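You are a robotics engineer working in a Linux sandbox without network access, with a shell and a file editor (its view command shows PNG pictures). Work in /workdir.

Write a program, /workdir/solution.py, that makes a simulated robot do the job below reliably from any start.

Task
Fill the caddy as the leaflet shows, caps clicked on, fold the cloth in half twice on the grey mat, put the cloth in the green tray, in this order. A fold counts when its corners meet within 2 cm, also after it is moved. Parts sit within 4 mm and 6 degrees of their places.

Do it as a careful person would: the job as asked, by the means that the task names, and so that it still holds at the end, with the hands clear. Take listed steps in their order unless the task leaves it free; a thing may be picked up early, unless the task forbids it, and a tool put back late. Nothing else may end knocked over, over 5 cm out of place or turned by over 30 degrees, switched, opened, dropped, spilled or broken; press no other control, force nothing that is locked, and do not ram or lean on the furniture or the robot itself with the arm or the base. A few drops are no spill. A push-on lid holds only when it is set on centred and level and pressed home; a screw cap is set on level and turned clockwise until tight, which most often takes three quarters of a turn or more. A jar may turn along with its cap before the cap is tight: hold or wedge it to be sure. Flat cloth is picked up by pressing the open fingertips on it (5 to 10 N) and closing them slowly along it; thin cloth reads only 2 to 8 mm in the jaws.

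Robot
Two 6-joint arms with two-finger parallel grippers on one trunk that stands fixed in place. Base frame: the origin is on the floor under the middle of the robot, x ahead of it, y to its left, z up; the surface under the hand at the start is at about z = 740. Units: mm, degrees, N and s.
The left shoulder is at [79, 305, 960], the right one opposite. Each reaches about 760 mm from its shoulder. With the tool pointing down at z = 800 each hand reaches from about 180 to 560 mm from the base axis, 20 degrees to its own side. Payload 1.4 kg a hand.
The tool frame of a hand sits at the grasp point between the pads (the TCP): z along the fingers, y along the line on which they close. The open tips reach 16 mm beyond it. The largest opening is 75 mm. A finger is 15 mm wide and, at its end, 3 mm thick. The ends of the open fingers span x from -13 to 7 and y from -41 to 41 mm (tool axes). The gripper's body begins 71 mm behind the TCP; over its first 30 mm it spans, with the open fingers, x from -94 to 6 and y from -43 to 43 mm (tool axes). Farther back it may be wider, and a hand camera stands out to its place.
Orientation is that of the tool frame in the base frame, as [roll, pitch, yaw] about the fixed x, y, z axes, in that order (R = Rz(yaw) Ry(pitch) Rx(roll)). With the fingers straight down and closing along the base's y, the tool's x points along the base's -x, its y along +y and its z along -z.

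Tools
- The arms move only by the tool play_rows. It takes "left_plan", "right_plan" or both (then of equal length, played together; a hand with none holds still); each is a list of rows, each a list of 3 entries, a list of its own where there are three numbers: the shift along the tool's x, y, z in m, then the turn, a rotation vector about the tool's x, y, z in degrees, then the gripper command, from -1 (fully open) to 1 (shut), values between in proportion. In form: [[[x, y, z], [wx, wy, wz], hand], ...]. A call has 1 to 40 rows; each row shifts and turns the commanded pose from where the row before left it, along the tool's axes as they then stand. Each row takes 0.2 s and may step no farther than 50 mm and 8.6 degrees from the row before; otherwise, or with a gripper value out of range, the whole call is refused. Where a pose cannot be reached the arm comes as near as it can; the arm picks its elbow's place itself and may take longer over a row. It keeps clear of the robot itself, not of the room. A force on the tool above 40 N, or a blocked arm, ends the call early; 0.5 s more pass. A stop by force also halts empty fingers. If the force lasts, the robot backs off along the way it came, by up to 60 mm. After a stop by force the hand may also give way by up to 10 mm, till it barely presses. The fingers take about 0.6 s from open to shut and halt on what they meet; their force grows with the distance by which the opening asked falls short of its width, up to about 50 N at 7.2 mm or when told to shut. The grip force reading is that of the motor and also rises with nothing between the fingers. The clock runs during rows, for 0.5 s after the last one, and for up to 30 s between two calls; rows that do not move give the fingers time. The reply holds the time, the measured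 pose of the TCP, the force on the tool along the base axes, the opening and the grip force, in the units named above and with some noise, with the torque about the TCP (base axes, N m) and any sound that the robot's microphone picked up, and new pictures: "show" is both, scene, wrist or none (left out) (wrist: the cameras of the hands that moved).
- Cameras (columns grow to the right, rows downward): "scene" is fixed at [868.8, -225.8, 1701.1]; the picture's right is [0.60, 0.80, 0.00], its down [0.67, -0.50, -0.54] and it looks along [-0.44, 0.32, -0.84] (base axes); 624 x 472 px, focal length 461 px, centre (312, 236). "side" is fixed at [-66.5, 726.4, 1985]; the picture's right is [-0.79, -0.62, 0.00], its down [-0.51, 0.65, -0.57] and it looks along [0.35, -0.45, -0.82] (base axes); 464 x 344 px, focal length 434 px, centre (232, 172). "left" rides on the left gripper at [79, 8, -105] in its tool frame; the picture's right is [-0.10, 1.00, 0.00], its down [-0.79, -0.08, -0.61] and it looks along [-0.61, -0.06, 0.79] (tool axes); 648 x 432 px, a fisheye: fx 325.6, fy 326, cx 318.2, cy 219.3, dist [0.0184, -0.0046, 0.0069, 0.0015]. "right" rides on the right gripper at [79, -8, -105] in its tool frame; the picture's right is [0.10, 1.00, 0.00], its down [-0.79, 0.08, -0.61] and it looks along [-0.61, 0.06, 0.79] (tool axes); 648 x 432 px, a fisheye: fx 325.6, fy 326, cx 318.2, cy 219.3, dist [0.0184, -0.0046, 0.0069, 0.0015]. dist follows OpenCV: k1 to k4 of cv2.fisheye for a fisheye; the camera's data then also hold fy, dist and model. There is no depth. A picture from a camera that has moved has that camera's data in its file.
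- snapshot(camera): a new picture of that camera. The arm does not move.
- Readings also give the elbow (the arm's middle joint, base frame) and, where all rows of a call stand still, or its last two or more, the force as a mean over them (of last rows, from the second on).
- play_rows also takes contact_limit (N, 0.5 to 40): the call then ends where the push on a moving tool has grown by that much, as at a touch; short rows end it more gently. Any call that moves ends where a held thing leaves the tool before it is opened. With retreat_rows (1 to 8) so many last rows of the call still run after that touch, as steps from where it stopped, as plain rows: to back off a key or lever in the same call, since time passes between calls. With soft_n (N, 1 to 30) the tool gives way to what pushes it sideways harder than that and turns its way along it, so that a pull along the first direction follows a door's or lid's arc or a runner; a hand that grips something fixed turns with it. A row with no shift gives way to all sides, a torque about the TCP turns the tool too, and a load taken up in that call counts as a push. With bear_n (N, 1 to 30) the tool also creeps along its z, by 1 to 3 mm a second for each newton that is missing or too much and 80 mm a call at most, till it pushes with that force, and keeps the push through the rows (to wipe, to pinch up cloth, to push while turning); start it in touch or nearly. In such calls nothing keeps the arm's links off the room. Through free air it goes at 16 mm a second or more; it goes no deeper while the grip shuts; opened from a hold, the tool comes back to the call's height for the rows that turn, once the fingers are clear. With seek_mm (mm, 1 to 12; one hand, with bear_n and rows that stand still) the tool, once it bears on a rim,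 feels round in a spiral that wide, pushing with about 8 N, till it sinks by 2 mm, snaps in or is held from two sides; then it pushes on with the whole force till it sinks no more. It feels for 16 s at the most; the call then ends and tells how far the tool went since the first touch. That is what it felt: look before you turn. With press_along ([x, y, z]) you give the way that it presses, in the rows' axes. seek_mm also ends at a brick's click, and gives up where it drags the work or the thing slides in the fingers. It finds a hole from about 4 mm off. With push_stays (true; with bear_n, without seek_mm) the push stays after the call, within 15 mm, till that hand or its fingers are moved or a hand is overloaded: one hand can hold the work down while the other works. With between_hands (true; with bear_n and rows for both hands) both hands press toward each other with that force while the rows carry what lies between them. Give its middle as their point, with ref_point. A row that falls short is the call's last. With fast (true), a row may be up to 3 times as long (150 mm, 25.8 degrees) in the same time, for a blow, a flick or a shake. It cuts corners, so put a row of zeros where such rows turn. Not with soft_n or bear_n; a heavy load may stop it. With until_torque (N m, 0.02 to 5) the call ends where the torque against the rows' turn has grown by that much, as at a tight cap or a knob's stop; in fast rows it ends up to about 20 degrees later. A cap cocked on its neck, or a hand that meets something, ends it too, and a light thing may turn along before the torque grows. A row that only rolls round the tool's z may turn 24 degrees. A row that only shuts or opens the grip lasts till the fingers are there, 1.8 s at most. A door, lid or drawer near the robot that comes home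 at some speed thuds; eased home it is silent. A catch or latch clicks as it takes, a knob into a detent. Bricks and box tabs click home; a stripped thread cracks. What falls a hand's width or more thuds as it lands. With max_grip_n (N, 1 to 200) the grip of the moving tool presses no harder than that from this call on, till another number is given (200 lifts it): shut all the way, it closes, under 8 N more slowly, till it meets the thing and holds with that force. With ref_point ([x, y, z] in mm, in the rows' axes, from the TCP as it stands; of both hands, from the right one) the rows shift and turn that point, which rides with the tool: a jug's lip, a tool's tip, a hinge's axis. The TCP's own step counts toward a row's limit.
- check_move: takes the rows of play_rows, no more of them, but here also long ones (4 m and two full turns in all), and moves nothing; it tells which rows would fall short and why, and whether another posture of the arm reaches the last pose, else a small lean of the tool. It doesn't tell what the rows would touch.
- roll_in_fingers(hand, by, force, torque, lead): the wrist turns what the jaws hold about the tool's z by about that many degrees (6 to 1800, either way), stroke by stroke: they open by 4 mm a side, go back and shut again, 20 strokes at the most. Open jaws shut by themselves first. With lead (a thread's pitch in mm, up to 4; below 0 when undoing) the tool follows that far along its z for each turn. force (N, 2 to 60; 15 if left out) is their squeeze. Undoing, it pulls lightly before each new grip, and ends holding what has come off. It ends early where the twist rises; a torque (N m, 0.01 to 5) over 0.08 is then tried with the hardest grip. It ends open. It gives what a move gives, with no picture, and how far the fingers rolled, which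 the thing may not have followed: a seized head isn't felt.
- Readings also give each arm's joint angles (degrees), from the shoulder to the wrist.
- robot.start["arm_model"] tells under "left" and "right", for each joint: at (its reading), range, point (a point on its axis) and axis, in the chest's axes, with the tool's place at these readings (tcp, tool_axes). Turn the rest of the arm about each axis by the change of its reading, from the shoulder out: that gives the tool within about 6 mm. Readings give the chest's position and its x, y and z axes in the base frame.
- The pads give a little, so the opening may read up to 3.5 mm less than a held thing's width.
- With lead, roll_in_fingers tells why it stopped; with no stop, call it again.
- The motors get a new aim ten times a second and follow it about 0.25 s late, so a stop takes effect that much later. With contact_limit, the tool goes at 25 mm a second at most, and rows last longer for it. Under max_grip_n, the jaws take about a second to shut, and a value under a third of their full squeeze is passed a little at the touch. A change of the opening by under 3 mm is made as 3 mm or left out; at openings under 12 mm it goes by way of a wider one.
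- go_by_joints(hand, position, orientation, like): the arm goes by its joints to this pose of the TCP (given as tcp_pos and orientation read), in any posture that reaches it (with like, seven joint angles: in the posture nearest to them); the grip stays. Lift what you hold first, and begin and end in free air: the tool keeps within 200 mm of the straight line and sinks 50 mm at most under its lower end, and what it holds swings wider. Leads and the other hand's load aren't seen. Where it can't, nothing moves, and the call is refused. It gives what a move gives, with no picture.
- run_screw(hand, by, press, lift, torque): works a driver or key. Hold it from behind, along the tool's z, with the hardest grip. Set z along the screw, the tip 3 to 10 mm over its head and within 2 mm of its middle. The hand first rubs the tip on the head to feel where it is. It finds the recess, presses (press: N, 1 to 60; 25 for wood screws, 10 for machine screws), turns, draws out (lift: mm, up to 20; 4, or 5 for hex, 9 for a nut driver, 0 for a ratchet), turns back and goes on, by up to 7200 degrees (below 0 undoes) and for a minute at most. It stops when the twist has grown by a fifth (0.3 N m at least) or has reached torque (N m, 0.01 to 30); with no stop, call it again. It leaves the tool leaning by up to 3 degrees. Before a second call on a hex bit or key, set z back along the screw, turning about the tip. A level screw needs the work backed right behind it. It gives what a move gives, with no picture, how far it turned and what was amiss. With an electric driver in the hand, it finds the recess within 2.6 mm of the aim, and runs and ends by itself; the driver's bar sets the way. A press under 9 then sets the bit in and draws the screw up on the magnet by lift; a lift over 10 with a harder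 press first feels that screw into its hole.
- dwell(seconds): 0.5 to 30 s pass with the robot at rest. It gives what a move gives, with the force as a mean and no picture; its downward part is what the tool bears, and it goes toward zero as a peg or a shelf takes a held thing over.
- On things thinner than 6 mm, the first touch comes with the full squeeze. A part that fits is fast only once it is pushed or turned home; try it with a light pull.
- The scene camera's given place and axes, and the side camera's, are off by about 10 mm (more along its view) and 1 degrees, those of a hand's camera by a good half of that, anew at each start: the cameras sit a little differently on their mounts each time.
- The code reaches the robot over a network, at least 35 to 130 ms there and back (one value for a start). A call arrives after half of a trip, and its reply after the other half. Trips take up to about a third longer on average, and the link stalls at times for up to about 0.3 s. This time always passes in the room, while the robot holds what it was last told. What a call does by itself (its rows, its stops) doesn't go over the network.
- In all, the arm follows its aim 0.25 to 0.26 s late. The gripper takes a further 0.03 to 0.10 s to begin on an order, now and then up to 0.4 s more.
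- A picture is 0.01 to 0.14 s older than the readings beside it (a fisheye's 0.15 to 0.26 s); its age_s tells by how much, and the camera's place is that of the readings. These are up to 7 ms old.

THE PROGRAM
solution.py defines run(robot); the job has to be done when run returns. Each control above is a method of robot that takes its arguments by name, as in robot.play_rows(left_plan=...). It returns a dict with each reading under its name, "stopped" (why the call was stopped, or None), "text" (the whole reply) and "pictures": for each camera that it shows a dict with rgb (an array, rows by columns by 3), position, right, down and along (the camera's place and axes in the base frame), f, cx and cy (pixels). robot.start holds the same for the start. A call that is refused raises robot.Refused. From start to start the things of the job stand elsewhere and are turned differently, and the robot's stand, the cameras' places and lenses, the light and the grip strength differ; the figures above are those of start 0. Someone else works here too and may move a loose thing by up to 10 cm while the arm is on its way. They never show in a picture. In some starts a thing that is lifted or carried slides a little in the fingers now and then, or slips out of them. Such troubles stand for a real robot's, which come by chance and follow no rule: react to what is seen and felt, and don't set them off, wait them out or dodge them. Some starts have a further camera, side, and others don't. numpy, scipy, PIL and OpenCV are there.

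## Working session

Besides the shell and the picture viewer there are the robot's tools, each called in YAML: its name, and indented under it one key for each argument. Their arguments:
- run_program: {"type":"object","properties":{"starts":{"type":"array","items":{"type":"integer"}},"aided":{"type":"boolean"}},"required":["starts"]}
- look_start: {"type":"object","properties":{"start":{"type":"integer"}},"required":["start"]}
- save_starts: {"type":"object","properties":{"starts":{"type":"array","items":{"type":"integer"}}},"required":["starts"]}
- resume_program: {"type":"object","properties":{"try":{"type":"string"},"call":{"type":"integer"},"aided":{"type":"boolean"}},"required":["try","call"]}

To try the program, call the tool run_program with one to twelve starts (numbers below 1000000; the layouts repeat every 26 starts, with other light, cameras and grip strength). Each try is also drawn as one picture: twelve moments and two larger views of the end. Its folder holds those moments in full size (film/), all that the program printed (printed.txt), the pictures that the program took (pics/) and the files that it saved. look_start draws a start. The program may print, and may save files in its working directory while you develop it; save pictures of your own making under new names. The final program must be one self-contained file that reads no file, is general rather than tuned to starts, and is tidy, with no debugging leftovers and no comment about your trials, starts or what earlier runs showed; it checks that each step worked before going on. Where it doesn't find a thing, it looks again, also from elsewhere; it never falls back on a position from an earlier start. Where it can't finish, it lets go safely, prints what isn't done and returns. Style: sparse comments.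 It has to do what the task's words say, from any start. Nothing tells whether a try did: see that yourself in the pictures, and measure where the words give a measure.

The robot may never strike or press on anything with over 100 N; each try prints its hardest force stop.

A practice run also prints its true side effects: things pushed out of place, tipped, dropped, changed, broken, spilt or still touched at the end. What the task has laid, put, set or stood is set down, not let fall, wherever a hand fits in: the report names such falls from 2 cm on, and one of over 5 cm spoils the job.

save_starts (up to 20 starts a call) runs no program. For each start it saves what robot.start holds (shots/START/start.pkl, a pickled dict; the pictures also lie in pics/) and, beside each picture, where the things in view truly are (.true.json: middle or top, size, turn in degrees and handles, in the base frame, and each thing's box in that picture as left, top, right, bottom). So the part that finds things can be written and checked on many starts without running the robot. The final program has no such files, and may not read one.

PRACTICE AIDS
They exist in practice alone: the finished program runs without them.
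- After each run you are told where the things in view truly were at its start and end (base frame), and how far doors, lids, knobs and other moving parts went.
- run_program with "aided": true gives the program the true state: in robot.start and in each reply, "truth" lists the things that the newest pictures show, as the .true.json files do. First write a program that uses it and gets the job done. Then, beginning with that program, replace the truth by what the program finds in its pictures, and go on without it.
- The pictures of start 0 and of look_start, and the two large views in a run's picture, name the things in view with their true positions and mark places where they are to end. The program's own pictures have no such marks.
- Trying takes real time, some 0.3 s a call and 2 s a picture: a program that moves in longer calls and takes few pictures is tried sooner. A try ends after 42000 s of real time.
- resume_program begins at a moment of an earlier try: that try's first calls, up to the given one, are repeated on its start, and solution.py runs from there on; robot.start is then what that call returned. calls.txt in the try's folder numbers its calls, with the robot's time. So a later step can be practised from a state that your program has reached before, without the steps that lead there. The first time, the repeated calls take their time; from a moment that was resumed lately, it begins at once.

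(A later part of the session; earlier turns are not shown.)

```bash
cd /workdir && cat src/c_arm.py src/g_motion.py
```

```text
FLEX = np.array([0., .035, .065, .13, .35, 0.])
BACKLASH = .11
STICTION = np.array([.24, .25, .2, .15, .15, .15])
STIFFNESS = np.radians([80e3, 80e3, 80e3, 10e3, 10e3, 10e3])
LINK_MASS = [0., 1.47, .98, .47, .4, .8]
OPEN = 75.


class Stuck(Exception):
    """A step that did not work."""


class Lost(Stuck):
    """A thing that is nowhere to be seen."""


class Halted(Stuck):
    """A move that ended early."""


class Slipped(Halted):
    """A thing that has left the fingers."""


def joint_axes(frames):
    return [frame[..., k] for frame, k in zip(frames, (2, 1, 1, 1, 2, 0))]


def droop(side, q):
    """Degrees by which the links hang off their motors under their own weight."""
    origins, frames, _, _ = chain(side, q)
    centres = [origins[0], (origins[1] + origins[2]) / 2, (origins[2] + origins[3]) / 2 + 20 * frames[2][..., 2],
               (origins[3] + origins[4]) / 2, origins[4] + 20 * frames[4][..., 0], origins[4] + frames[5] @ [80., 0., -10.]]
    torque = np.stack([sum(np.sum(np.cross(centres[k] - origins[j], -.00981 * LINK_MASS[k] * UP) * axis, -1)
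                           for k in range(j, 6)) for j, axis in enumerate(joint_axes(frames))], -1)
    return FLEX * torque + BACKLASH * np.tanh(torque / .05)


class Arm:
    """One arm. Its joint angles are those of the motors; its poses are true ones, as far as it is calibrated."""

    def __init__(self, side, reply):
        self.side = side
        self.offsets = np.zeros(6)
        self.mount = Pose(*MOUNT[side])
        self.base = Pose()
        self.lens = Lens(reply['pictures'][side])
        self.lead = np.zeros(6)
        self.grip = -1.
        self.held = self.hold = self.grasp = None
        self.read(reply)
        self.order = self.q.copy()

    def read(self, reply):
        self.q = inverse(self.side, *pose_of(reply, self.side))
        if not np.all(np.abs(self.q - joints_of(reply, self.side)) < 3):
            self.q = joints_of(reply, self.side)
        self.q[0] -= BACKLASH * self.lead[0]
        self.opening = reply[self.side + '_grip_width']
        self.force = np.array(reply.get(self.side + '_mean force', reply[self.side + '_ft_force']), float)

    def tool(self, q=None):
        q = self.q if q is None else q
        return self.base * Pose(*forward(self.side, q + self.offsets + droop(self.side, q)))

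    def joints(self, tool):
        local = (self.base.inv() * tool)[...]
        q = inverse(self.side, local.p, local.R) - self.offsets
        return q - droop(self.side, q - droop(self.side, q))

    def balls(self, q, opening, load=None):
        """Balls that cover the arm from the elbow on, and what it holds."""
        origins, frames, _, _ = chain(self.side, q + self.offsets)
        fore = [origins[2] + frames[2] @ [x, 0., z] for x, z in ((0, 0), (60, 55), (120, 60), (180, 60), (245, 60))]
        centres = self.base.carry(np.stack(fore + [origins[4], origins[4] + 35 * frames[4][..., 2]], -2))
        radii = np.broadcast_to(np.array([48., 38, 36, 36, 44, 44, 40])[:, None], centres.shape[:-1] + (1,))
        hand = hand_balls(self.side, opening)
        hand = hand if load is None else np.r_[hand, load]
        return np.concatenate([carry_balls(self.tool(q), hand), np.concatenate([centres, radii], -1)], -2)

    def load(self):
        return carry_balls(self.hold, self.held.shape.balls) if self.held else None

    def solids(self):
        """The arm as an obstacle for the other one."""
        balls, half = self.balls(self.q, self.opening)[-8:], self.opening / 2
        balls = np.r_[balls, [[*(balls[1, :3] + SHOULDER[self.side]) / 2, 70]]]
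        hand = [box(-97, 9, -47, 47, -103, -69), box(0, 97, -26, 26, -123, -87)]
        hand += [box(x, 7, -half - thick, half + thick, z - 18, z) for x, thick, z in ((-24, 5, 16), (-43, 12, -2), (-62, 19, -20), (-88, 27, -38), (-88, 27, -52))]
        return [Solid(Pose(centre), [0, 0, 0], pad=r) for *centre, r in balls] + [solid.at(self.tool()) for solid in hand]

    def levers(self, point, q=None):
        """Millimetres that a point of the tool moves for a degree of each joint."""
        q = self.q if q is None else q
        return ((self.tool(q + .01 * np.eye(6)) * Pose(point)).p - (self.tool(q) * Pose(point)).p).T / .01

    def line(self, goal, step=25., start=None):
        start = start or self.tool()
        n = int(max(norm(goal.p - start.p) / step, norm(turn_of(start.R.T @ goal.R)) / 5)) + 1
        return self.joints(start.toward(goal, np.arange(1, n + 1) / n))

    def sweep(self, vias, step=30.):
        """A path through joint space, in steps that rows can take."""
        path, start = [], self.q
        for via in vias:
            poses = self.tool(np.linspace(start, via, 25))
            shift = norm(np.diff(poses.p, axis=0)).max()
            swing = norm(turn_of(np.swapaxes(poses.R[:-1], 1, 2) @ poses.R[1:])).max()
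            ticks = np.linspace(0, 1, int(24 * max(shift / step, swing / 6)) + 2)
            path += list(start + np.outer(np.r_[ticks[1] / 2, ticks[1:-1], 1 - ticks[1] / 3, 1], via - start))
            start = via

    def orders(self, path):
        """Motor orders for a path: each joint is led by as much as friction keeps it back."""
        orders, last = [], self.q
        for q in path:
            moved = np.abs(q - last) > .02
            self.lead = np.where(moved, np.sign(q - last), self.lead)
            last = np.where(moved, q, last)
            orders.append(last + STICTION * self.lead)
        return np.array(orders)

    def steps(self, orders):
        poses = Pose(*forward(self.side, np.r_[[self.order], orders]))
        steps = poses[:-1].inv() * poses[1:]
        return steps.p, turn_of(steps.R)

    def rows(self, orders, grips):
        return [[(p / 1000).tolist(), w.tolist(), float(g)] for p, w, g in zip(*self.steps(orders), grips)]
PARK = {'left': np.array([10., -28., 98., 85., 0., 0.]), 'right': np.array([-25., -28., 98., 85., 0., 0.])}
EFFORT = np.array([1.5, 1.5, 1., .7, .7, .4])
ROBOT = [box(-100, 170, -430, 430, 785, 860), rod(860, 1800, 50)] + [rod(-100, 40, 62).at(Pose(p)) for p in SHOULDER.values()]


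def jaw(width):
    return float(np.clip(1 - 2 * width / OPEN, -1, 1))


def resample(values, times):
    return np.stack([np.interp(times, np.arange(len(values)), column) for column in np.transpose(values)], -1)


class Motion:
    """Moves the arms among the obstacles."""

    def __init__(self, robot):
        self.robot = robot
        self.left, self.right = self.arms = [Arm(side, robot.start) for side in ('left', 'right')]
        self.fixtures, self.things = [], []
        self.chance = np.random.default_rng(1)
        self.snaps = 0

    def other(self, arm):
        return self.right if arm is self.left else self.left

    def scenery(self, skip=()):
        return [solid for thing in self.things if thing not in skip and all(thing is not arm.held for arm in self.arms)
                for solid in thing.solids()]

    def obstacles(self, arm, skip=()):
        return self.fixtures + [solid.at(arm.base) for solid in ROBOT] + self.scenery(skip)

    def play(self, orders, grips=None, **options):
        """Sends each arm its motor orders, cut into rows that the robot accepts."""
        if not all(np.isfinite(o).all() for o in orders.values()):
            raise Stuck('a pose is out of reach')
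        sizes = [np.maximum(norm(shift) / 42, norm(swing) / 7.5) for shift, swing in (arm.steps(o) for arm, o in orders.items())]
        times = np.concatenate([k + np.arange(1, n + 1) / n for k, n in enumerate(np.max(sizes, 0).astype(int) + 1)])
        rows = {arm: resample(np.c_[np.r_[[arm.order], o], np.r_[arm.grip, [arm.grip] * len(o) if grips is None else grips]], times)
                for arm, o in orders.items()}
        for part in np.array_split(np.arange(len(times)), (len(times) + 39) // 40):
            plans = {arm.side + '_plan': arm.rows(r[part, :6], r[part, 6]) for arm, r in rows.items()}
            try:
                reply = self.robot.play_rows(**plans, **options)
            except self.robot.Refused as refusal:
                raise Stuck(str(refusal))
            self.snaps += any(line.startswith('heard') and ('snap' in line or 'click' in line) for line in reply['text'].splitlines())
            for arm, r in rows.items():
                arm.order, arm.grip = r[part[-1], :6], r[part[-1], 6]
                arm.read(reply)
            if reply['stopped'] or 'fell short' in reply['text'] or 'out of reach' in reply['text']:
                for arm in rows:
                    arm.order = arm.q.copy()
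                raise (Slipped if 'held thing' in reply['text'] else Halted)(reply['stopped'] or 'a pose was out of reach')
        return reply

    def follow(self, paths, free=True):
        """Takes the arms along paths of joint angles; in free air, what they miss corrects the next orders."""
        self.play({arm: arm.orders(path) for arm, path in paths.items()})
        for arm, path in paths.items():
            if free:
                arm.order = arm.order + .4 * np.clip(arm.q - path[-1], -1.5, 1.5)

    def glide(self, arm, goal, step=20., free=True):
        path = arm.line(goal, step)
        if slack(path).min() < -1:
            raise Stuck('a straight move is out of reach')
        self.follow({arm: path}, free)

    def nudge(self, arm, shift, point=(0., 0., 0.), rows=1, free=True):
        """Shifts a point of the tool a little, by the three strong joints, which move more finely than the wrist."""
        change = np.linalg.solve(arm.levers(point)[:, :3], shift)
        moved = np.r_[np.abs(change) > .025, [False] * 3]
        path = arm.q + np.outer(np.arange(1, rows + 1) / rows, np.r_[change, 0, 0, 0] * moved)
        self.play({arm: np.where(moved, arm.orders(path), arm.order)})
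        if free:
            arm.order = arm.order + .5 * moved * np.clip(arm.q - path[-1], -1, 1)

    def settle(self, arm, target, point=(0., 0., 0.), within=.7, tries=4):
        for _ in range(tries):
            miss = target - (arm.tool() * Pose(point)).p
            if norm(miss * [1, 1, .5]) < within:
                break
            self.nudge(arm, miss, point, int(norm(miss) / 10) + 1)

    def grip(self, arms, width, rows=3, **options):
        return self.play({arm: [arm.order] * rows for arm in arms}, [jaw(width)] * rows, **options)

    def bearing_on(self, arm, force, point):
        """Motor orders with which a point of the tool pushes with a force on what it touches."""
        give = np.degrees(force @ arm.levers(point)) / STIFFNESS
        arm.lead = np.sign(give)
        return arm.q + give + STICTION * np.tanh(give / .3)

    def look(self, arm):
        reply = self.play({arm: [arm.order]}, show='wrist')
        return View(arm, reply['pictures'][arm.side]['rgb'])

    def route(self, arm, goal, margin=25.):
        """Joint angles to pass on a free way to the goal."""
        solids, load = self.obstacles(arm) + self.other(arm).solids(), arm.load()
        ends = np.array([arm.q, goal])
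        tools = arm.tool(ends)
        near = gap(solids, arm.balls(ends, arm.opening, load), margin)
        if near[1] < -8:
            raise Stuck('something is in the way of the arm')

        def clear(q):
            way = norm(arm.tool(q).p[:, None] - tools.p)
            need = np.minimum((near + .2 * way).min(1), margin) - 2
            return (gap(solids, arm.balls(q, arm.opening, load), margin) >= need) & (slack(q) >= min(0, slack(ends).min()))

        nodes = [ends - [0, lift, 0, 0, 0, 0] for lift in (5, 10, 17, 25, 35)]
        nodes += [arm.joints(tools.shifted(way * d)) for d in (30, 70, 130) for way in (UP, -tools.R[..., 2], UP - tools.R[..., 2])]
        nodes += [np.c_[ends[:, 0], [PARK[arm.side][1:]] * 2]]
        nodes += [ends - [0, 12, 0, 0, 0, 0] + self.chance.normal(0, 12, (2, 6)) / EFFORT for _ in range(20)]
        nodes = np.concatenate(nodes)
        nodes = nodes[slack(nodes) > 0]
        nodes = np.r_[ends, nodes[clear(nodes)]]
        cost, passed = norm((nodes[:, None] - nodes) * EFFORT) + 4, set()
        while True:
            length, before = sparse.csgraph.dijkstra(cost, False, 1, True)
            if np.isinf(length[0]):
                raise Stuck('there is no free way for the arm')
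            way = [0]
            while way[-1] != 1:
                way.append(before[way[-1]])
            for a, b in zip(way, way[1:]):
                if (a, b) not in passed and not clear(np.linspace(nodes[a], nodes[b], int(cost[a, b] / 1.5) + 2)).all():
                    cost[a, b] = cost[b, a] = 0
                    break
                passed.add((a, b))
            else:
                return nodes[way[1:]]

    def travel(self, arm, goal):
        if np.abs(goal - arm.q).max() > 1:
            self.follow({arm: arm.sweep(self.route(arm, goal))})

    def park(self, arm):
        self.travel(arm, PARK[arm.side])
```

```bash
cd /workdir && cat src/j_hands.py src/k_caddy.py
```

```text
SIGHT = unit([-.3, 0, .95])
SQUEEZE = {MARKER: 30, CAP: 30, BOTTLE: 20, ERASER: 25, CADDY: 40}
TIPPED = 12.
END_FOR_END = Pose(CAP_LENGTH * UP, rot(1, 180))
ON_TABLE, IN_CADDY = [6, 6, 1, .4, .4, 6], [1.5, 1.5, 1.5, 1.5, 1.5, 1]
GRIPPED, SLID = [1.5, .7, .6, .5, .8, .5], [4, .7, 2, 1, 5, 1]


class Hands(Planner):
    """Finds, takes and puts down rigid things."""

    def gaze(self, spot, distance=220., skip=(), along_=None, arms=None, near=None, unlike=()):
        """A picture of a spot: from above, or at a slant along a given direction; and not like earlier views."""
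        draw = lambda low, high: self.chance.uniform(low, high, 4000)
        for farthest, arm in product((1.7, 2.4), arms or self.arms):
            R = aim(draw(-130, 130), draw(-40, 65), draw(-40, 40))
            rays, far = R @ SIGHT, draw(farthest / 2, farthest)
            eyes = spot - (distance * far)[:, None] * rays
            q = arm.joints(Pose(eyes - R @ arm.mount.p, R))
            angle = 5 * (1 + rays[:, 2]) if along_ is None else 8 * np.abs(np.abs(rays @ along_) - .75)
            cost = (norm((q - arm.q) * EFFORT) / 70 if near is None else norm((q - near) * EFFORT) / 15) + 2 * far + angle
            cost += sum(8 * np.maximum(1 - norm(rays - unit(spot - view.pose.p)) / .7, 0) for view in unlike)
            good = np.nonzero((slack(q) > 5) & (rays[:, 2] < -.45) & (q[:, 1] > -30))[0]
            good = good[np.argsort(cost[good])][:250]
            if len(good):
                self.park(self.other(arm))
                good = good[gap(self.obstacles(arm) + self.other(arm).solids(), arm.balls(q[good], OPEN, arm.load())) > 22]
                sights = spot - rays[good, None] * np.arange(25., 300, 5)[:, None]
                cost[good] += 4 * (gap(self.scenery(skip), np.dstack([sights, np.zeros(sights.shape[:2])])) < 15)
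            if len(good):
                self.travel(arm, q[good[cost[good].argmin()]])
                if not arm.held:
                    arm.grip = -1.
                return self.look(arm)
        raise Stuck('no camera can be brought to look there')

    def blockers(self, thing, view):
        held = view.arm.held
        return self.scenery([thing]) + ([solid.at(view.tool * view.arm.hold) for solid in held.shape.solids] if held else [])

    def alike(self, thing):
        return [solid for other in self.markers + self.caps if other is not thing and other.colour == thing.colour for solid in other.solids()]

    def refit(self, thing, view, reaches=(14, 8, 4, 2), least=.5, hidden_counts=False):
        """Corrects the pose of a thing from a picture; tells whether it was seen there."""
        spread = IN_CADDY if thing.base else ON_TABLE
        pose, score = fit(thing.shape, thing.pose, [view], spread, reaches, self.blockers(thing, view), about=thing.middle())
        self.note('refit', thing, pose, score)  # dev
        if score > least:
            self.shift(thing, pose)
        return score > least or hidden_counts and score < 0

    def inspect(self, thing, unlike=()):
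        return self.gaze(thing.middle(), 200., [thing], thing.pose.R[:, 2] if thing.shape is CAP else None, unlike=unlike)

    def find(self, thing):
        """Looks at a thing where it was last seen; failing that, ever wider around."""
        views, last = [], thing.pose and thing.middle()
        for _ in range(3 * bool(thing.pose)):
            views.append(self.inspect(thing, views))
            if self.refit(thing, views[-1], least=.6):
                return views[-1]
            self.locate(thing, views)
        sweeps = [(self.left, self.on_mat(0, 330), 8, 200), (self.left, self.on_mat(0, 100), 8, 200), (self.right, self.on_mat(0, -250), 8, 200)]
        for sweep in [(view.arm, last, 5, 90) for view in views[:1]] + sweeps[::-1 if thing is self.tray else 1]:
            if self.locate(thing, self.tour(*sweep)) and self.refit(thing, view := self.inspect(thing)):
                return view
        raise Lost(f'the {thing.name} was not found')

    def facing(self, cap, view):
        """Above zero where the cap's pose starts at its open end, which looks dark."""
        eye = cap.pose.inv().carry(view.pose.p[None])[0]
        end = CAP_LENGTH * (eye[2] > CAP_LENGTH / 2)
        level = lambda points: sample(view.colour, view.pixels(cap.pose.carry(np.array(points, float)))).max(1) + .005
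        centre = np.percentile(level(np.concatenate([circle(0, 0, end, radius, 8) for radius in (1.5, 3.5, 5.5)])), 15)
        ring, side = np.median(level(circle(0, 0, end, 8.8))), np.median(level([[*(10 * unit(eye[:2])), z] for z in range(8, 33, 6)]))
        log('   cap end %.2f ring %.2f side %.2f' % (centre, ring, side)); self.crop(view, cap.middle(), 'end')  # dev
        plain = np.clip(abs(unit(eye - end * UP)[2]) * 4 - 1, 0, 1)
        return plain * np.clip(np.log(centre / np.sqrt(ring * side) / .53), -.7, .7) * (1 if end else -1)

    def face_cap(self, cap, view):
        views, vote = [view], self.facing(cap, view)
        while abs(vote) < .3 and len(views) < 3:
            views.append(self.inspect(cap, views))
            vote += self.facing(cap, views[-1]) if self.refit(cap, views[-1]) else 0
        if vote < 0:
            cap.pose = cap.pose * END_FOR_END

    def relax(self, arm):
        self.play({arm: np.linspace(arm.order, arm.q, 4)[1:]})
        arm.lead[:] = 0

    def take(self, thing, stance):
        arm, planned = stance.arm, thing.pose
        self.park(self.other(arm))
        arm.grip = jaw(stance.opening)
        self.travel(arm, arm.joints(stance.tool.shifted(stance.way)))
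        view = self.look(arm)
        self.crop(view, thing.middle(), 'pre')  # dev
        if not self.refit(thing, view) or norm((thing.pose * planned.inv() * stance.tool).p - stance.tool.p) > 8:
            raise Stuck(f'the {thing.name} has moved')
        tool, way = thing.pose * planned.inv() * stance.tool, unit(stance.way)
        tool = Pose(tool.p, rot(2, bearing((tool.R @ stance.tool.R.T)[:, 0])) @ stance.tool.R)
        self.glide(arm, tool.shifted(22 * way))
        self.settle(arm, (tool * Pose(PAD)).p + 22 * way, PAD, 1.5)
        self.glide(arm, tool, 8)
        self.settle(arm, (tool * Pose(PAD)).p, PAD, 1., 2)
        if norm((arm.tool() * Pose(PAD)).p - (tool * Pose(PAD)).p) > 6:
            self.relax(arm)
            self.glide(arm, arm.tool().shifted(stance.way), 12)
            raise Stuck(f'the fingers met something beside the {thing.name}')
        self.grip([arm], 0, 1, max_grip_n=SQUEEZE[thing.shape])
        arm.held, arm.hold, arm.grasp, thing.base = thing, stance.hold, stance.hold, None
        log('   gripped', arm.opening, 'of', stance.width, 'miss', (tool.inv() * arm.tool()).p)  # dev
        if not -5 < arm.opening - stance.width < 5:
            self.let_go(arm, stance.way, stance.opening)
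            raise Stuck(f'the {thing.name} was missed')
        self.glide(arm, arm.tool().shifted(35 * UP), 10)

    def check_hold(self, arm, view):
        """Measures how the thing lies in the fingers, where it may have slid or turned."""
        thing = arm.held
        if arm.opening < 9:
            raise Slipped(thing.name)

        def measure(start, spread):
            hold, score = fit(thing.shape, start, [view], spread, (8, 5, 3, 2), held=True, about=PAD, alike=self.alike(thing))
            return hold, score, score - norm((hold * arm.grasp.inv() * Pose(PAD)).p - PAD) / 80 - norm(turn_of(hold.R @ arm.grasp.R.T)) / 100

        hold, score, _ = measure(arm.grasp, GRIPPED)
        if 0 <= score < .65:
            length = arm.grasp.R[:, 0 if thing.shape is ERASER else 2]
            tries = [Pose(PAD, rot(1, swing)) * arm.grasp.shifted(slide * length - PAD) for swing in (0, -12, 12, -25, 25) for slide in (0, -7, 7, -14, 14)]
            slid, better, _ = max((measure(start, SLID) for start in tries), key=lambda found: found[2])
            log('   slid? %.2f -> %.2f' % (score, better))  # dev
            if better > max(score + .15, .6):
                arm.grasp, hold, score = slid, slid, better
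        log('   hold %.2f' % score, (hold * arm.grasp.inv() * Pose(PAD)).p - PAD, turn_of(hold.R @ arm.grasp.R.T), arm.opening)  # dev
        if score > .4:
            arm.hold = hold

    def let_go(self, arm, way, opening):
        thing = arm.held
        self.grip([arm], opening, 3)
        thing.pose, arm.held = arm.tool() * arm.hold, None
        self.glide(arm, arm.tool().shifted(way), 12)

    def align(self, arm, base, target, within):
        """Brings the held thing to a pose that is given relative to a base, watching both; fails if the base has gone."""
        for _ in range(5):
            view = self.look(arm)
            self.crop(view, (base.pose * target).p, 'put')  # dev
            self.check_hold(arm, view)
            if view.sees((base.pose * target).carry(np.array([[0, 0, -12.]])))[0] and not self.refit(base, view, (8, 4, 2), .35, True):
                return False
            now, goal = arm.tool() * arm.hold, base.pose * target
            miss, skew = goal.p - now.p, norm(turn_of(now.R.T @ goal.R))
            log('   miss', miss, 'skew %.1f' % skew)  # dev
            if skew > 7:
                return False
            if norm(miss[:2]) < 2 * within and abs(miss[2]) < 4 and skew < 2:
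                self.settle(arm, goal.p, arm.hold.p, within)
                break
            if skew > 1.5 or norm(miss) > 15:
                self.glide(arm, goal.shifted(2 * UP) * arm.hold.inv(), 10)
            self.settle(arm, goal.p, arm.hold.p, within)
        return True

    def slant(self, arm, entry):
        """The side to which a round thing can best be tipped over its hole, so that one edge of it dips in."""
        sides = rot(2, np.arange(0, 360, 30))[..., 0]
        tools = Pose(entry.p, turn(TIPPED * np.cross(UP, sides)) @ entry.R) * arm.hold.inv()
        q = np.array([arm.joints(tools.shifted(shift)) for shift in (14 * UP - 4 * sides, 3 * sides - 10 * UP)])
        room = gap(self.surroundings(arm, []), arm.balls(np.nan_to_num(q), arm.opening), 12.).min(0)
        return sides[np.argmax(np.minimum(room, 2 * slack(q).min(0)) - 12 * tools.R[:, 2, 2] + self.chance.uniform(0, 1, len(sides)))]

    def entry(self, arm, seat, goal):
        """The pose from which the held thing is felt into its seat, and the side on which it then touches the wall."""
        shape, side, R = arm.held.shape, 0 * UP, goal.R
        if shape in (MARKER, BOTTLE):
            side = self.slant(arm, goal.shifted(seat.depth * UP))
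            R = turn(TIPPED * np.cross(UP, side)) @ R
        if shape is ERASER:
            side = -seat.frame().R[:, 1]
        pose = Pose(goal.p - 3.3 * side, R)
        return pose.shifted((seat.mouth() + 4.5 - shape.bottom(pose)) * UP), side

    def leaving(self, arm, seat):
        options = self.leaves(arm, arm.held, seat, Holds(stack([arm.hold]), [arm.opening + 1], [0]))
        log('   put cost %.0f' % options.cost.min(), self.desc(options.stance(0, options.cost.argmin())))  # dev
        return options.stance(0, options.cost.argmin()) if np.isfinite(options.cost.min()) else None

    def lower(self, arm, goal, beyond=1.):
        now = (arm.tool() * arm.hold).p
        self.glide(arm, Pose([*now[:2], goal.p[2] - beyond], goal.R) * arm.hold.inv(), 5, False)
        log('   lowered', (arm.tool() * arm.hold).p - goal.p)  # dev

    def set_down(self, arm, seat):
        """Puts the held thing on the table."""
        thing = arm.held
        self.check_hold(arm, self.look(arm))
        raised = (Seat(None, list(seat.poses().shifted(height * UP)), 0, seat.costs) for height in (0, 4, 9, 15))
        stance = next(filter(None, (self.leaving(arm, seat) for seat in raised)), None)
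        if not stance:
            raise Stuck(f'the {thing.name} cannot be put down as it is held')
        goal = stance.tool * arm.hold
        self.travel(arm, arm.joints(stance.tool.shifted(28 * UP)))
        self.settle(arm, goal.p + 24 * UP, arm.hold.p, 2, 2)
        self.lower(arm, goal, 2)
        self.relax(arm)
        self.let_go(arm, stance.way, stance.opening + 1)
        thing.pose = goal.shifted((TABLE - thing.shape.bottom(goal)) * UP)

    def enter(self, arm, seat, side, goal):
        """Feels the held thing into its seat; tells whether it went in."""
        shifts = [-8 * UP, 7 * side - 3 * UP, -5 * UP] if side.any() else [-14 * UP]
        across = np.cross(UP, side) if side.any() else arm.tool().R[:, 1]
        for k, shift in enumerate(shifts + [6 * across - UP, -12 * across - UP, 6 * across - 2 * UP]):
            self.push(arm, shift, arm.hold.p)
            now = arm.tool() * arm.hold
            log('   dip', now.p - goal.p, '%.1f' % (seat.mouth() - arm.held.shape.bottom(now)))  # dev
            if k >= len(shifts) - 1 and arm.held.shape.bottom(now) < seat.mouth() - 5.5:
                break
        else:
            return False
        if side.any():
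            self.glide(arm, Pose([*(now.p - 1.5 * side)[:2], max(now.p[2] - 4, goal.p[2])], goal.R) * arm.hold.inv(), 5, False)
        self.lower(arm, goal)
        return (arm.tool() * arm.hold).p[2] < goal.p[2] + 8

    def insert(self, arm, seat):
        """Brings the held thing into a seat in the caddy and lets go of it there."""
        thing, base, sure, stance, misses = arm.held, seat.base, False, None, 0
        for _ in range(6):
            stance = self.leaving(arm, seat) or sure and stance
            if not stance or misses > 1 + (thing.shape is not CAP):
                break
            goal = stance.tool * stance.hold
            entry, side = self.entry(arm, seat, goal)
            place, entry = base.pose.inv() * goal, base.pose.inv() * entry
            hover = lambda: arm.joints((base.pose * entry).shifted(5 * UP) * arm.hold.inv())
            if not sure:
                view = self.gaze([*goal.p[:2], seat.mouth()], 170., [base], arms=[arm], near=hover())
                self.crop(view, base.middle(), 'base')  # dev
                self.check_hold(arm, view)
                if not self.refit(base, view):
                    self.find(self.caddy)
                    continue
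            if slack(hover()) < 0:
                continue
            self.travel(arm, hover())
            sure = self.align(arm, base, entry, .8)
            if sure and self.enter(arm, seat, side, base.pose * place):
                self.crop(self.look(arm), goal.p, 'seated')  # dev
                thing.fast = thing.shape is not CAP or self.press(arm)
                self.relax(arm)
                self.let_go(arm, stance.way, stance.opening + 1)
                thing.pose, thing.base = base.pose * seat.places[0], base
                return
            misses += sure
            self.relax(arm)
            self.lift(arm, seat.mouth() + 10)
        raise Stuck(f'the {thing.name} does not go in')

    def lift(self, arm, level):
        """Lifts the held thing straight up till it clears a level."""
        height = level - arm.held.shape.bottom(arm.tool() * arm.hold)
        if height > 1:
            self.nudge(arm, height * UP, arm.hold.p, int(height / 7) + 1)

    def put(self, arm, seat):
        (self.insert if seat.base else self.set_down)(arm, seat)

    def press(self, arm):
        """Presses the held cap home, ever harder; tells whether it snapped."""
        snaps = self.snaps
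        with suppress(Halted):
            self.grip([arm], 0, 1, max_grip_n=200)
            for force in range(6, 34, 3):
                self.play({arm: np.linspace(arm.order, self.bearing_on(arm, -force * UP, arm.hold.p), 4)[1:]})
                log('   press', force, (arm.tool() * arm.hold).p, arm.force, self.snaps - snaps)  # dev
                if self.snaps > snaps:
                    break
        return self.snaps > snaps

    def push(self, arm, shift, point, rows=3):
        """Adds a shift to what the strong joints are told, whatever holds the tool back."""
        change = np.r_[np.linalg.solve(arm.levers(point)[:, :3], shift), 0, 0, 0]
        lead = np.where(np.abs(change) > .025, np.sign(change), arm.lead)
        start, arm.lead = arm.order + STICTION * (lead - arm.lead), lead
        self.play({arm: start + np.outer(np.arange(1, rows + 1) / rows, change)})
class Filler(Hands):
    """Fills the caddy: markers, then caps, then eraser and bottle."""

    def sequence(self):
        far = lambda thing: -norm((self.caddy.pose * Pose(HOLES[thing.colour])).p - SHOULDER['left'])
        return sorted(self.markers, key=far) + sorted(self.caps, key=far) + [self.eraser, self.bottle]

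    @contextmanager
    def foreseen(self, things):
        """The table as it will be when these things are in their seats; their present places count as taken."""
        poses, fixtures = [thing.pose for thing in things], self.fixtures
        self.fixtures = fixtures + [solid for thing in things for solid in thing.solids()]
        for thing in things:
            thing.pose = self.seat(thing).poses()[0]
        try:
            yield
        finally:
            self.fixtures = fixtures
            for thing, pose in zip(things, poses):
                thing.pose = pose

    def taking(self, thing):
        return min([(options.cost[:, 0] + options.holds.cost).min() for options in self.takes(thing)] + [HOPELESS])

    def seating(self, thing):
        with self.foreseen(self.markers + self.caps):
            holds = HOLDS[thing.shape]
            return min((self.leaves(self.left, thing, self.seat(thing), holds).cost.min(1) + holds.cost).min(), HOPELESS)

    def better_stand(self):
        """A slightly different place for the empty caddy, where it bars a thing or a seat; otherwise None."""
        tests = [(self.taking, thing) for thing in self.sequence() if thing.pose] + [(self.seating, self.eraser)]
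        tests = [(test, thing) for test, thing in tests if test(thing) > 38]
        if not tests:
            return None
        solids, stand = self.fixtures[1:] + self.scenery([self.caddy]), self.caddy.pose
        shifts = [0 * UP] + [30 * heading(way) for way in range(0, 360, 60)]
        tried = [(stand.shifted(shift) * flat(0, 0, 0, yaw), norm(shift) / 8 + abs(yaw) / 5) for shift in shifts for yaw in (0, -20, 20)]
        costs = []
        for self.caddy.pose, effort in tried:
            balls = carry_balls(self.caddy.pose, CADDY.balls)
            free = gap(solids, balls) > 6 and (carry_balls(self.mat.inv(), balls)[:, 1] - balls[:, 3]).min() > MAT_HALF - 15
            costs.append(effort - 10 * (effort == 0) + sum(test(thing) for test, thing in tests) if free or effort == 0 else np.inf)
        self.caddy.pose = stand
        log('stand', [thing.name for _, thing in tests], np.array(costs))  # dev
        return Seat(None, [tried[np.argmin(costs)][0]], 0) if np.argmin(costs) else None

    def clearing_ahead(self, thing):
        """A place for a thing that the markers, once they stand, would bar; otherwise None."""
        now, sequence = self.taking(thing), self.sequence()
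        with self.foreseen(sequence[:sequence.index(thing)]):
            return self.clearings(thing, self.seat(thing)) if self.taking(thing) > max(now + 4, 18) else None

    def spot(self, thing):
        view = self.find(thing)
        if thing.shape is CAP:
            self.face_cap(thing, view)

    def rescue(self):
        """After a step that failed: lifts the hands clear, and puts down what they still hold."""
        for arm in self.arms:
            for attempt in range(3):
                with suppress(Stuck):
                    thing = arm.held
                    if thing:
                        self.grip([arm], 0, 2)
                    if thing and arm.opening < 9:
                        thing.pose, arm.held = arm.tool() * arm.hold, None
                        thing.pose.p[2] = TABLE + 10
                    if arm.tool().p[2] < TABLE + 190:
                        self.glide(arm, arm.tool().shifted(40 * UP), 10)
                    if arm.held:
                        self.put(arm, self.clearings(thing, self.seat(thing) if thing.shape in RESTS else None))
                    break

    def bring(self, thing, where):
        """Moves a thing that is in the way to the place that a function names, if it names one."""
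        for attempt in range(3):
            try:
                if not (thing.pose and where()):
                    return
                log('BRING', thing.name, self.robot.n)  # dev
                self.spot(thing)
                seat = where()
                stance = seat and self.choose(thing, self.takes(thing), seat)[1]
                if stance:
                    self.take(thing, stance)
                    self.put(stance.arm, seat)
                    self.find(thing)
                return
            except Stuck as trouble:
                log('   STUCK', trouble, self.robot.n)  # dev
                self.rescue()

    def sits(self, thing, view):
        """Tells whether a picture shows a thing in its seat."""
        seat = self.seat(thing).poses()[0]
        seat = seat * flat(0, 0, 0, 180 * (thing.pose.R[:, 0] @ seat.R[:, 0] < 0))
        pose, score = fit(thing.shape, seat, [view], [3, 3, 3, 3, 3, 3], (10, 6, 3, 2), self.blockers(thing, view), about=thing.middle())
        miss, tilt = (pose * Pose(thing.shape.middle)).p - (seat * Pose(thing.shape.middle)).p, np.degrees(norm(pose.R[:2, 2]))
        self.note('seated? %s tilt %.1f' % (miss, tilt), thing, pose, score)  # dev
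        return score > .45 and norm(miss) < 4.5 and tilt < 4.5 and (thing.fast or miss[2] < 0)

    def seated(self, thing):
        views = []
        for _ in range(3):
            views.append(self.gaze(thing.middle(), 190., [thing], UP, unlike=views))
            self.crop(views[-1], thing.middle(), 'check')  # dev
            if not self.refit(self.caddy, views[-1], least=.4, hidden_counts=True):
                self.find(self.caddy)
            elif self.sits(thing, views[-1]):
                return True
        return False

    def place(self, thing):
        for attempt in range(9):
            log(thing.name, attempt, self.robot.n)  # dev
            try:
                if thing.base and self.seated(thing):
                    return
                if any(arm.held for arm in self.arms):
                    raise Stuck('a hand is not free')
                self.spot(thing)
                goal = self.seat(thing)
                stance, seat = self.plan(thing, goal)
                log('   take', self.desc(stance), 'cost %.0f' % self.plan_cost, seat is goal)  # dev
                self.take(thing, stance)
                self.put(stance.arm, seat)
            except Stuck as trouble:
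                log('   STUCK', trouble, self.robot.n)  # dev
                thing.failures += 1 + 2 * isinstance(trouble, Lost)
                self.rescue()
                if thing.failures > 5:
                    break
        raise Stuck(f'the {thing.name} is not in its place')

    def fill(self):
        self.find(self.caddy)
        self.bring(self.caddy, self.better_stand)
        for thing in self.caps + [self.eraser, self.bottle]:
            self.bring(thing, lambda: self.clearing_ahead(thing))
        for thing in self.sequence():
            self.place(thing)
            self.mark(thing.name)  # dev
        view = self.gaze(self.caddy.middle() + 40 * UP, 230., [self.caddy], UP)
        self.crop(view, self.caddy.middle(), 'all')  # dev
        self.refit(self.caddy, view, least=.4)
        for thing in self.caps + [self.eraser, self.bottle]:
            if not self.sits(thing, view):
                self.place(thing)
```

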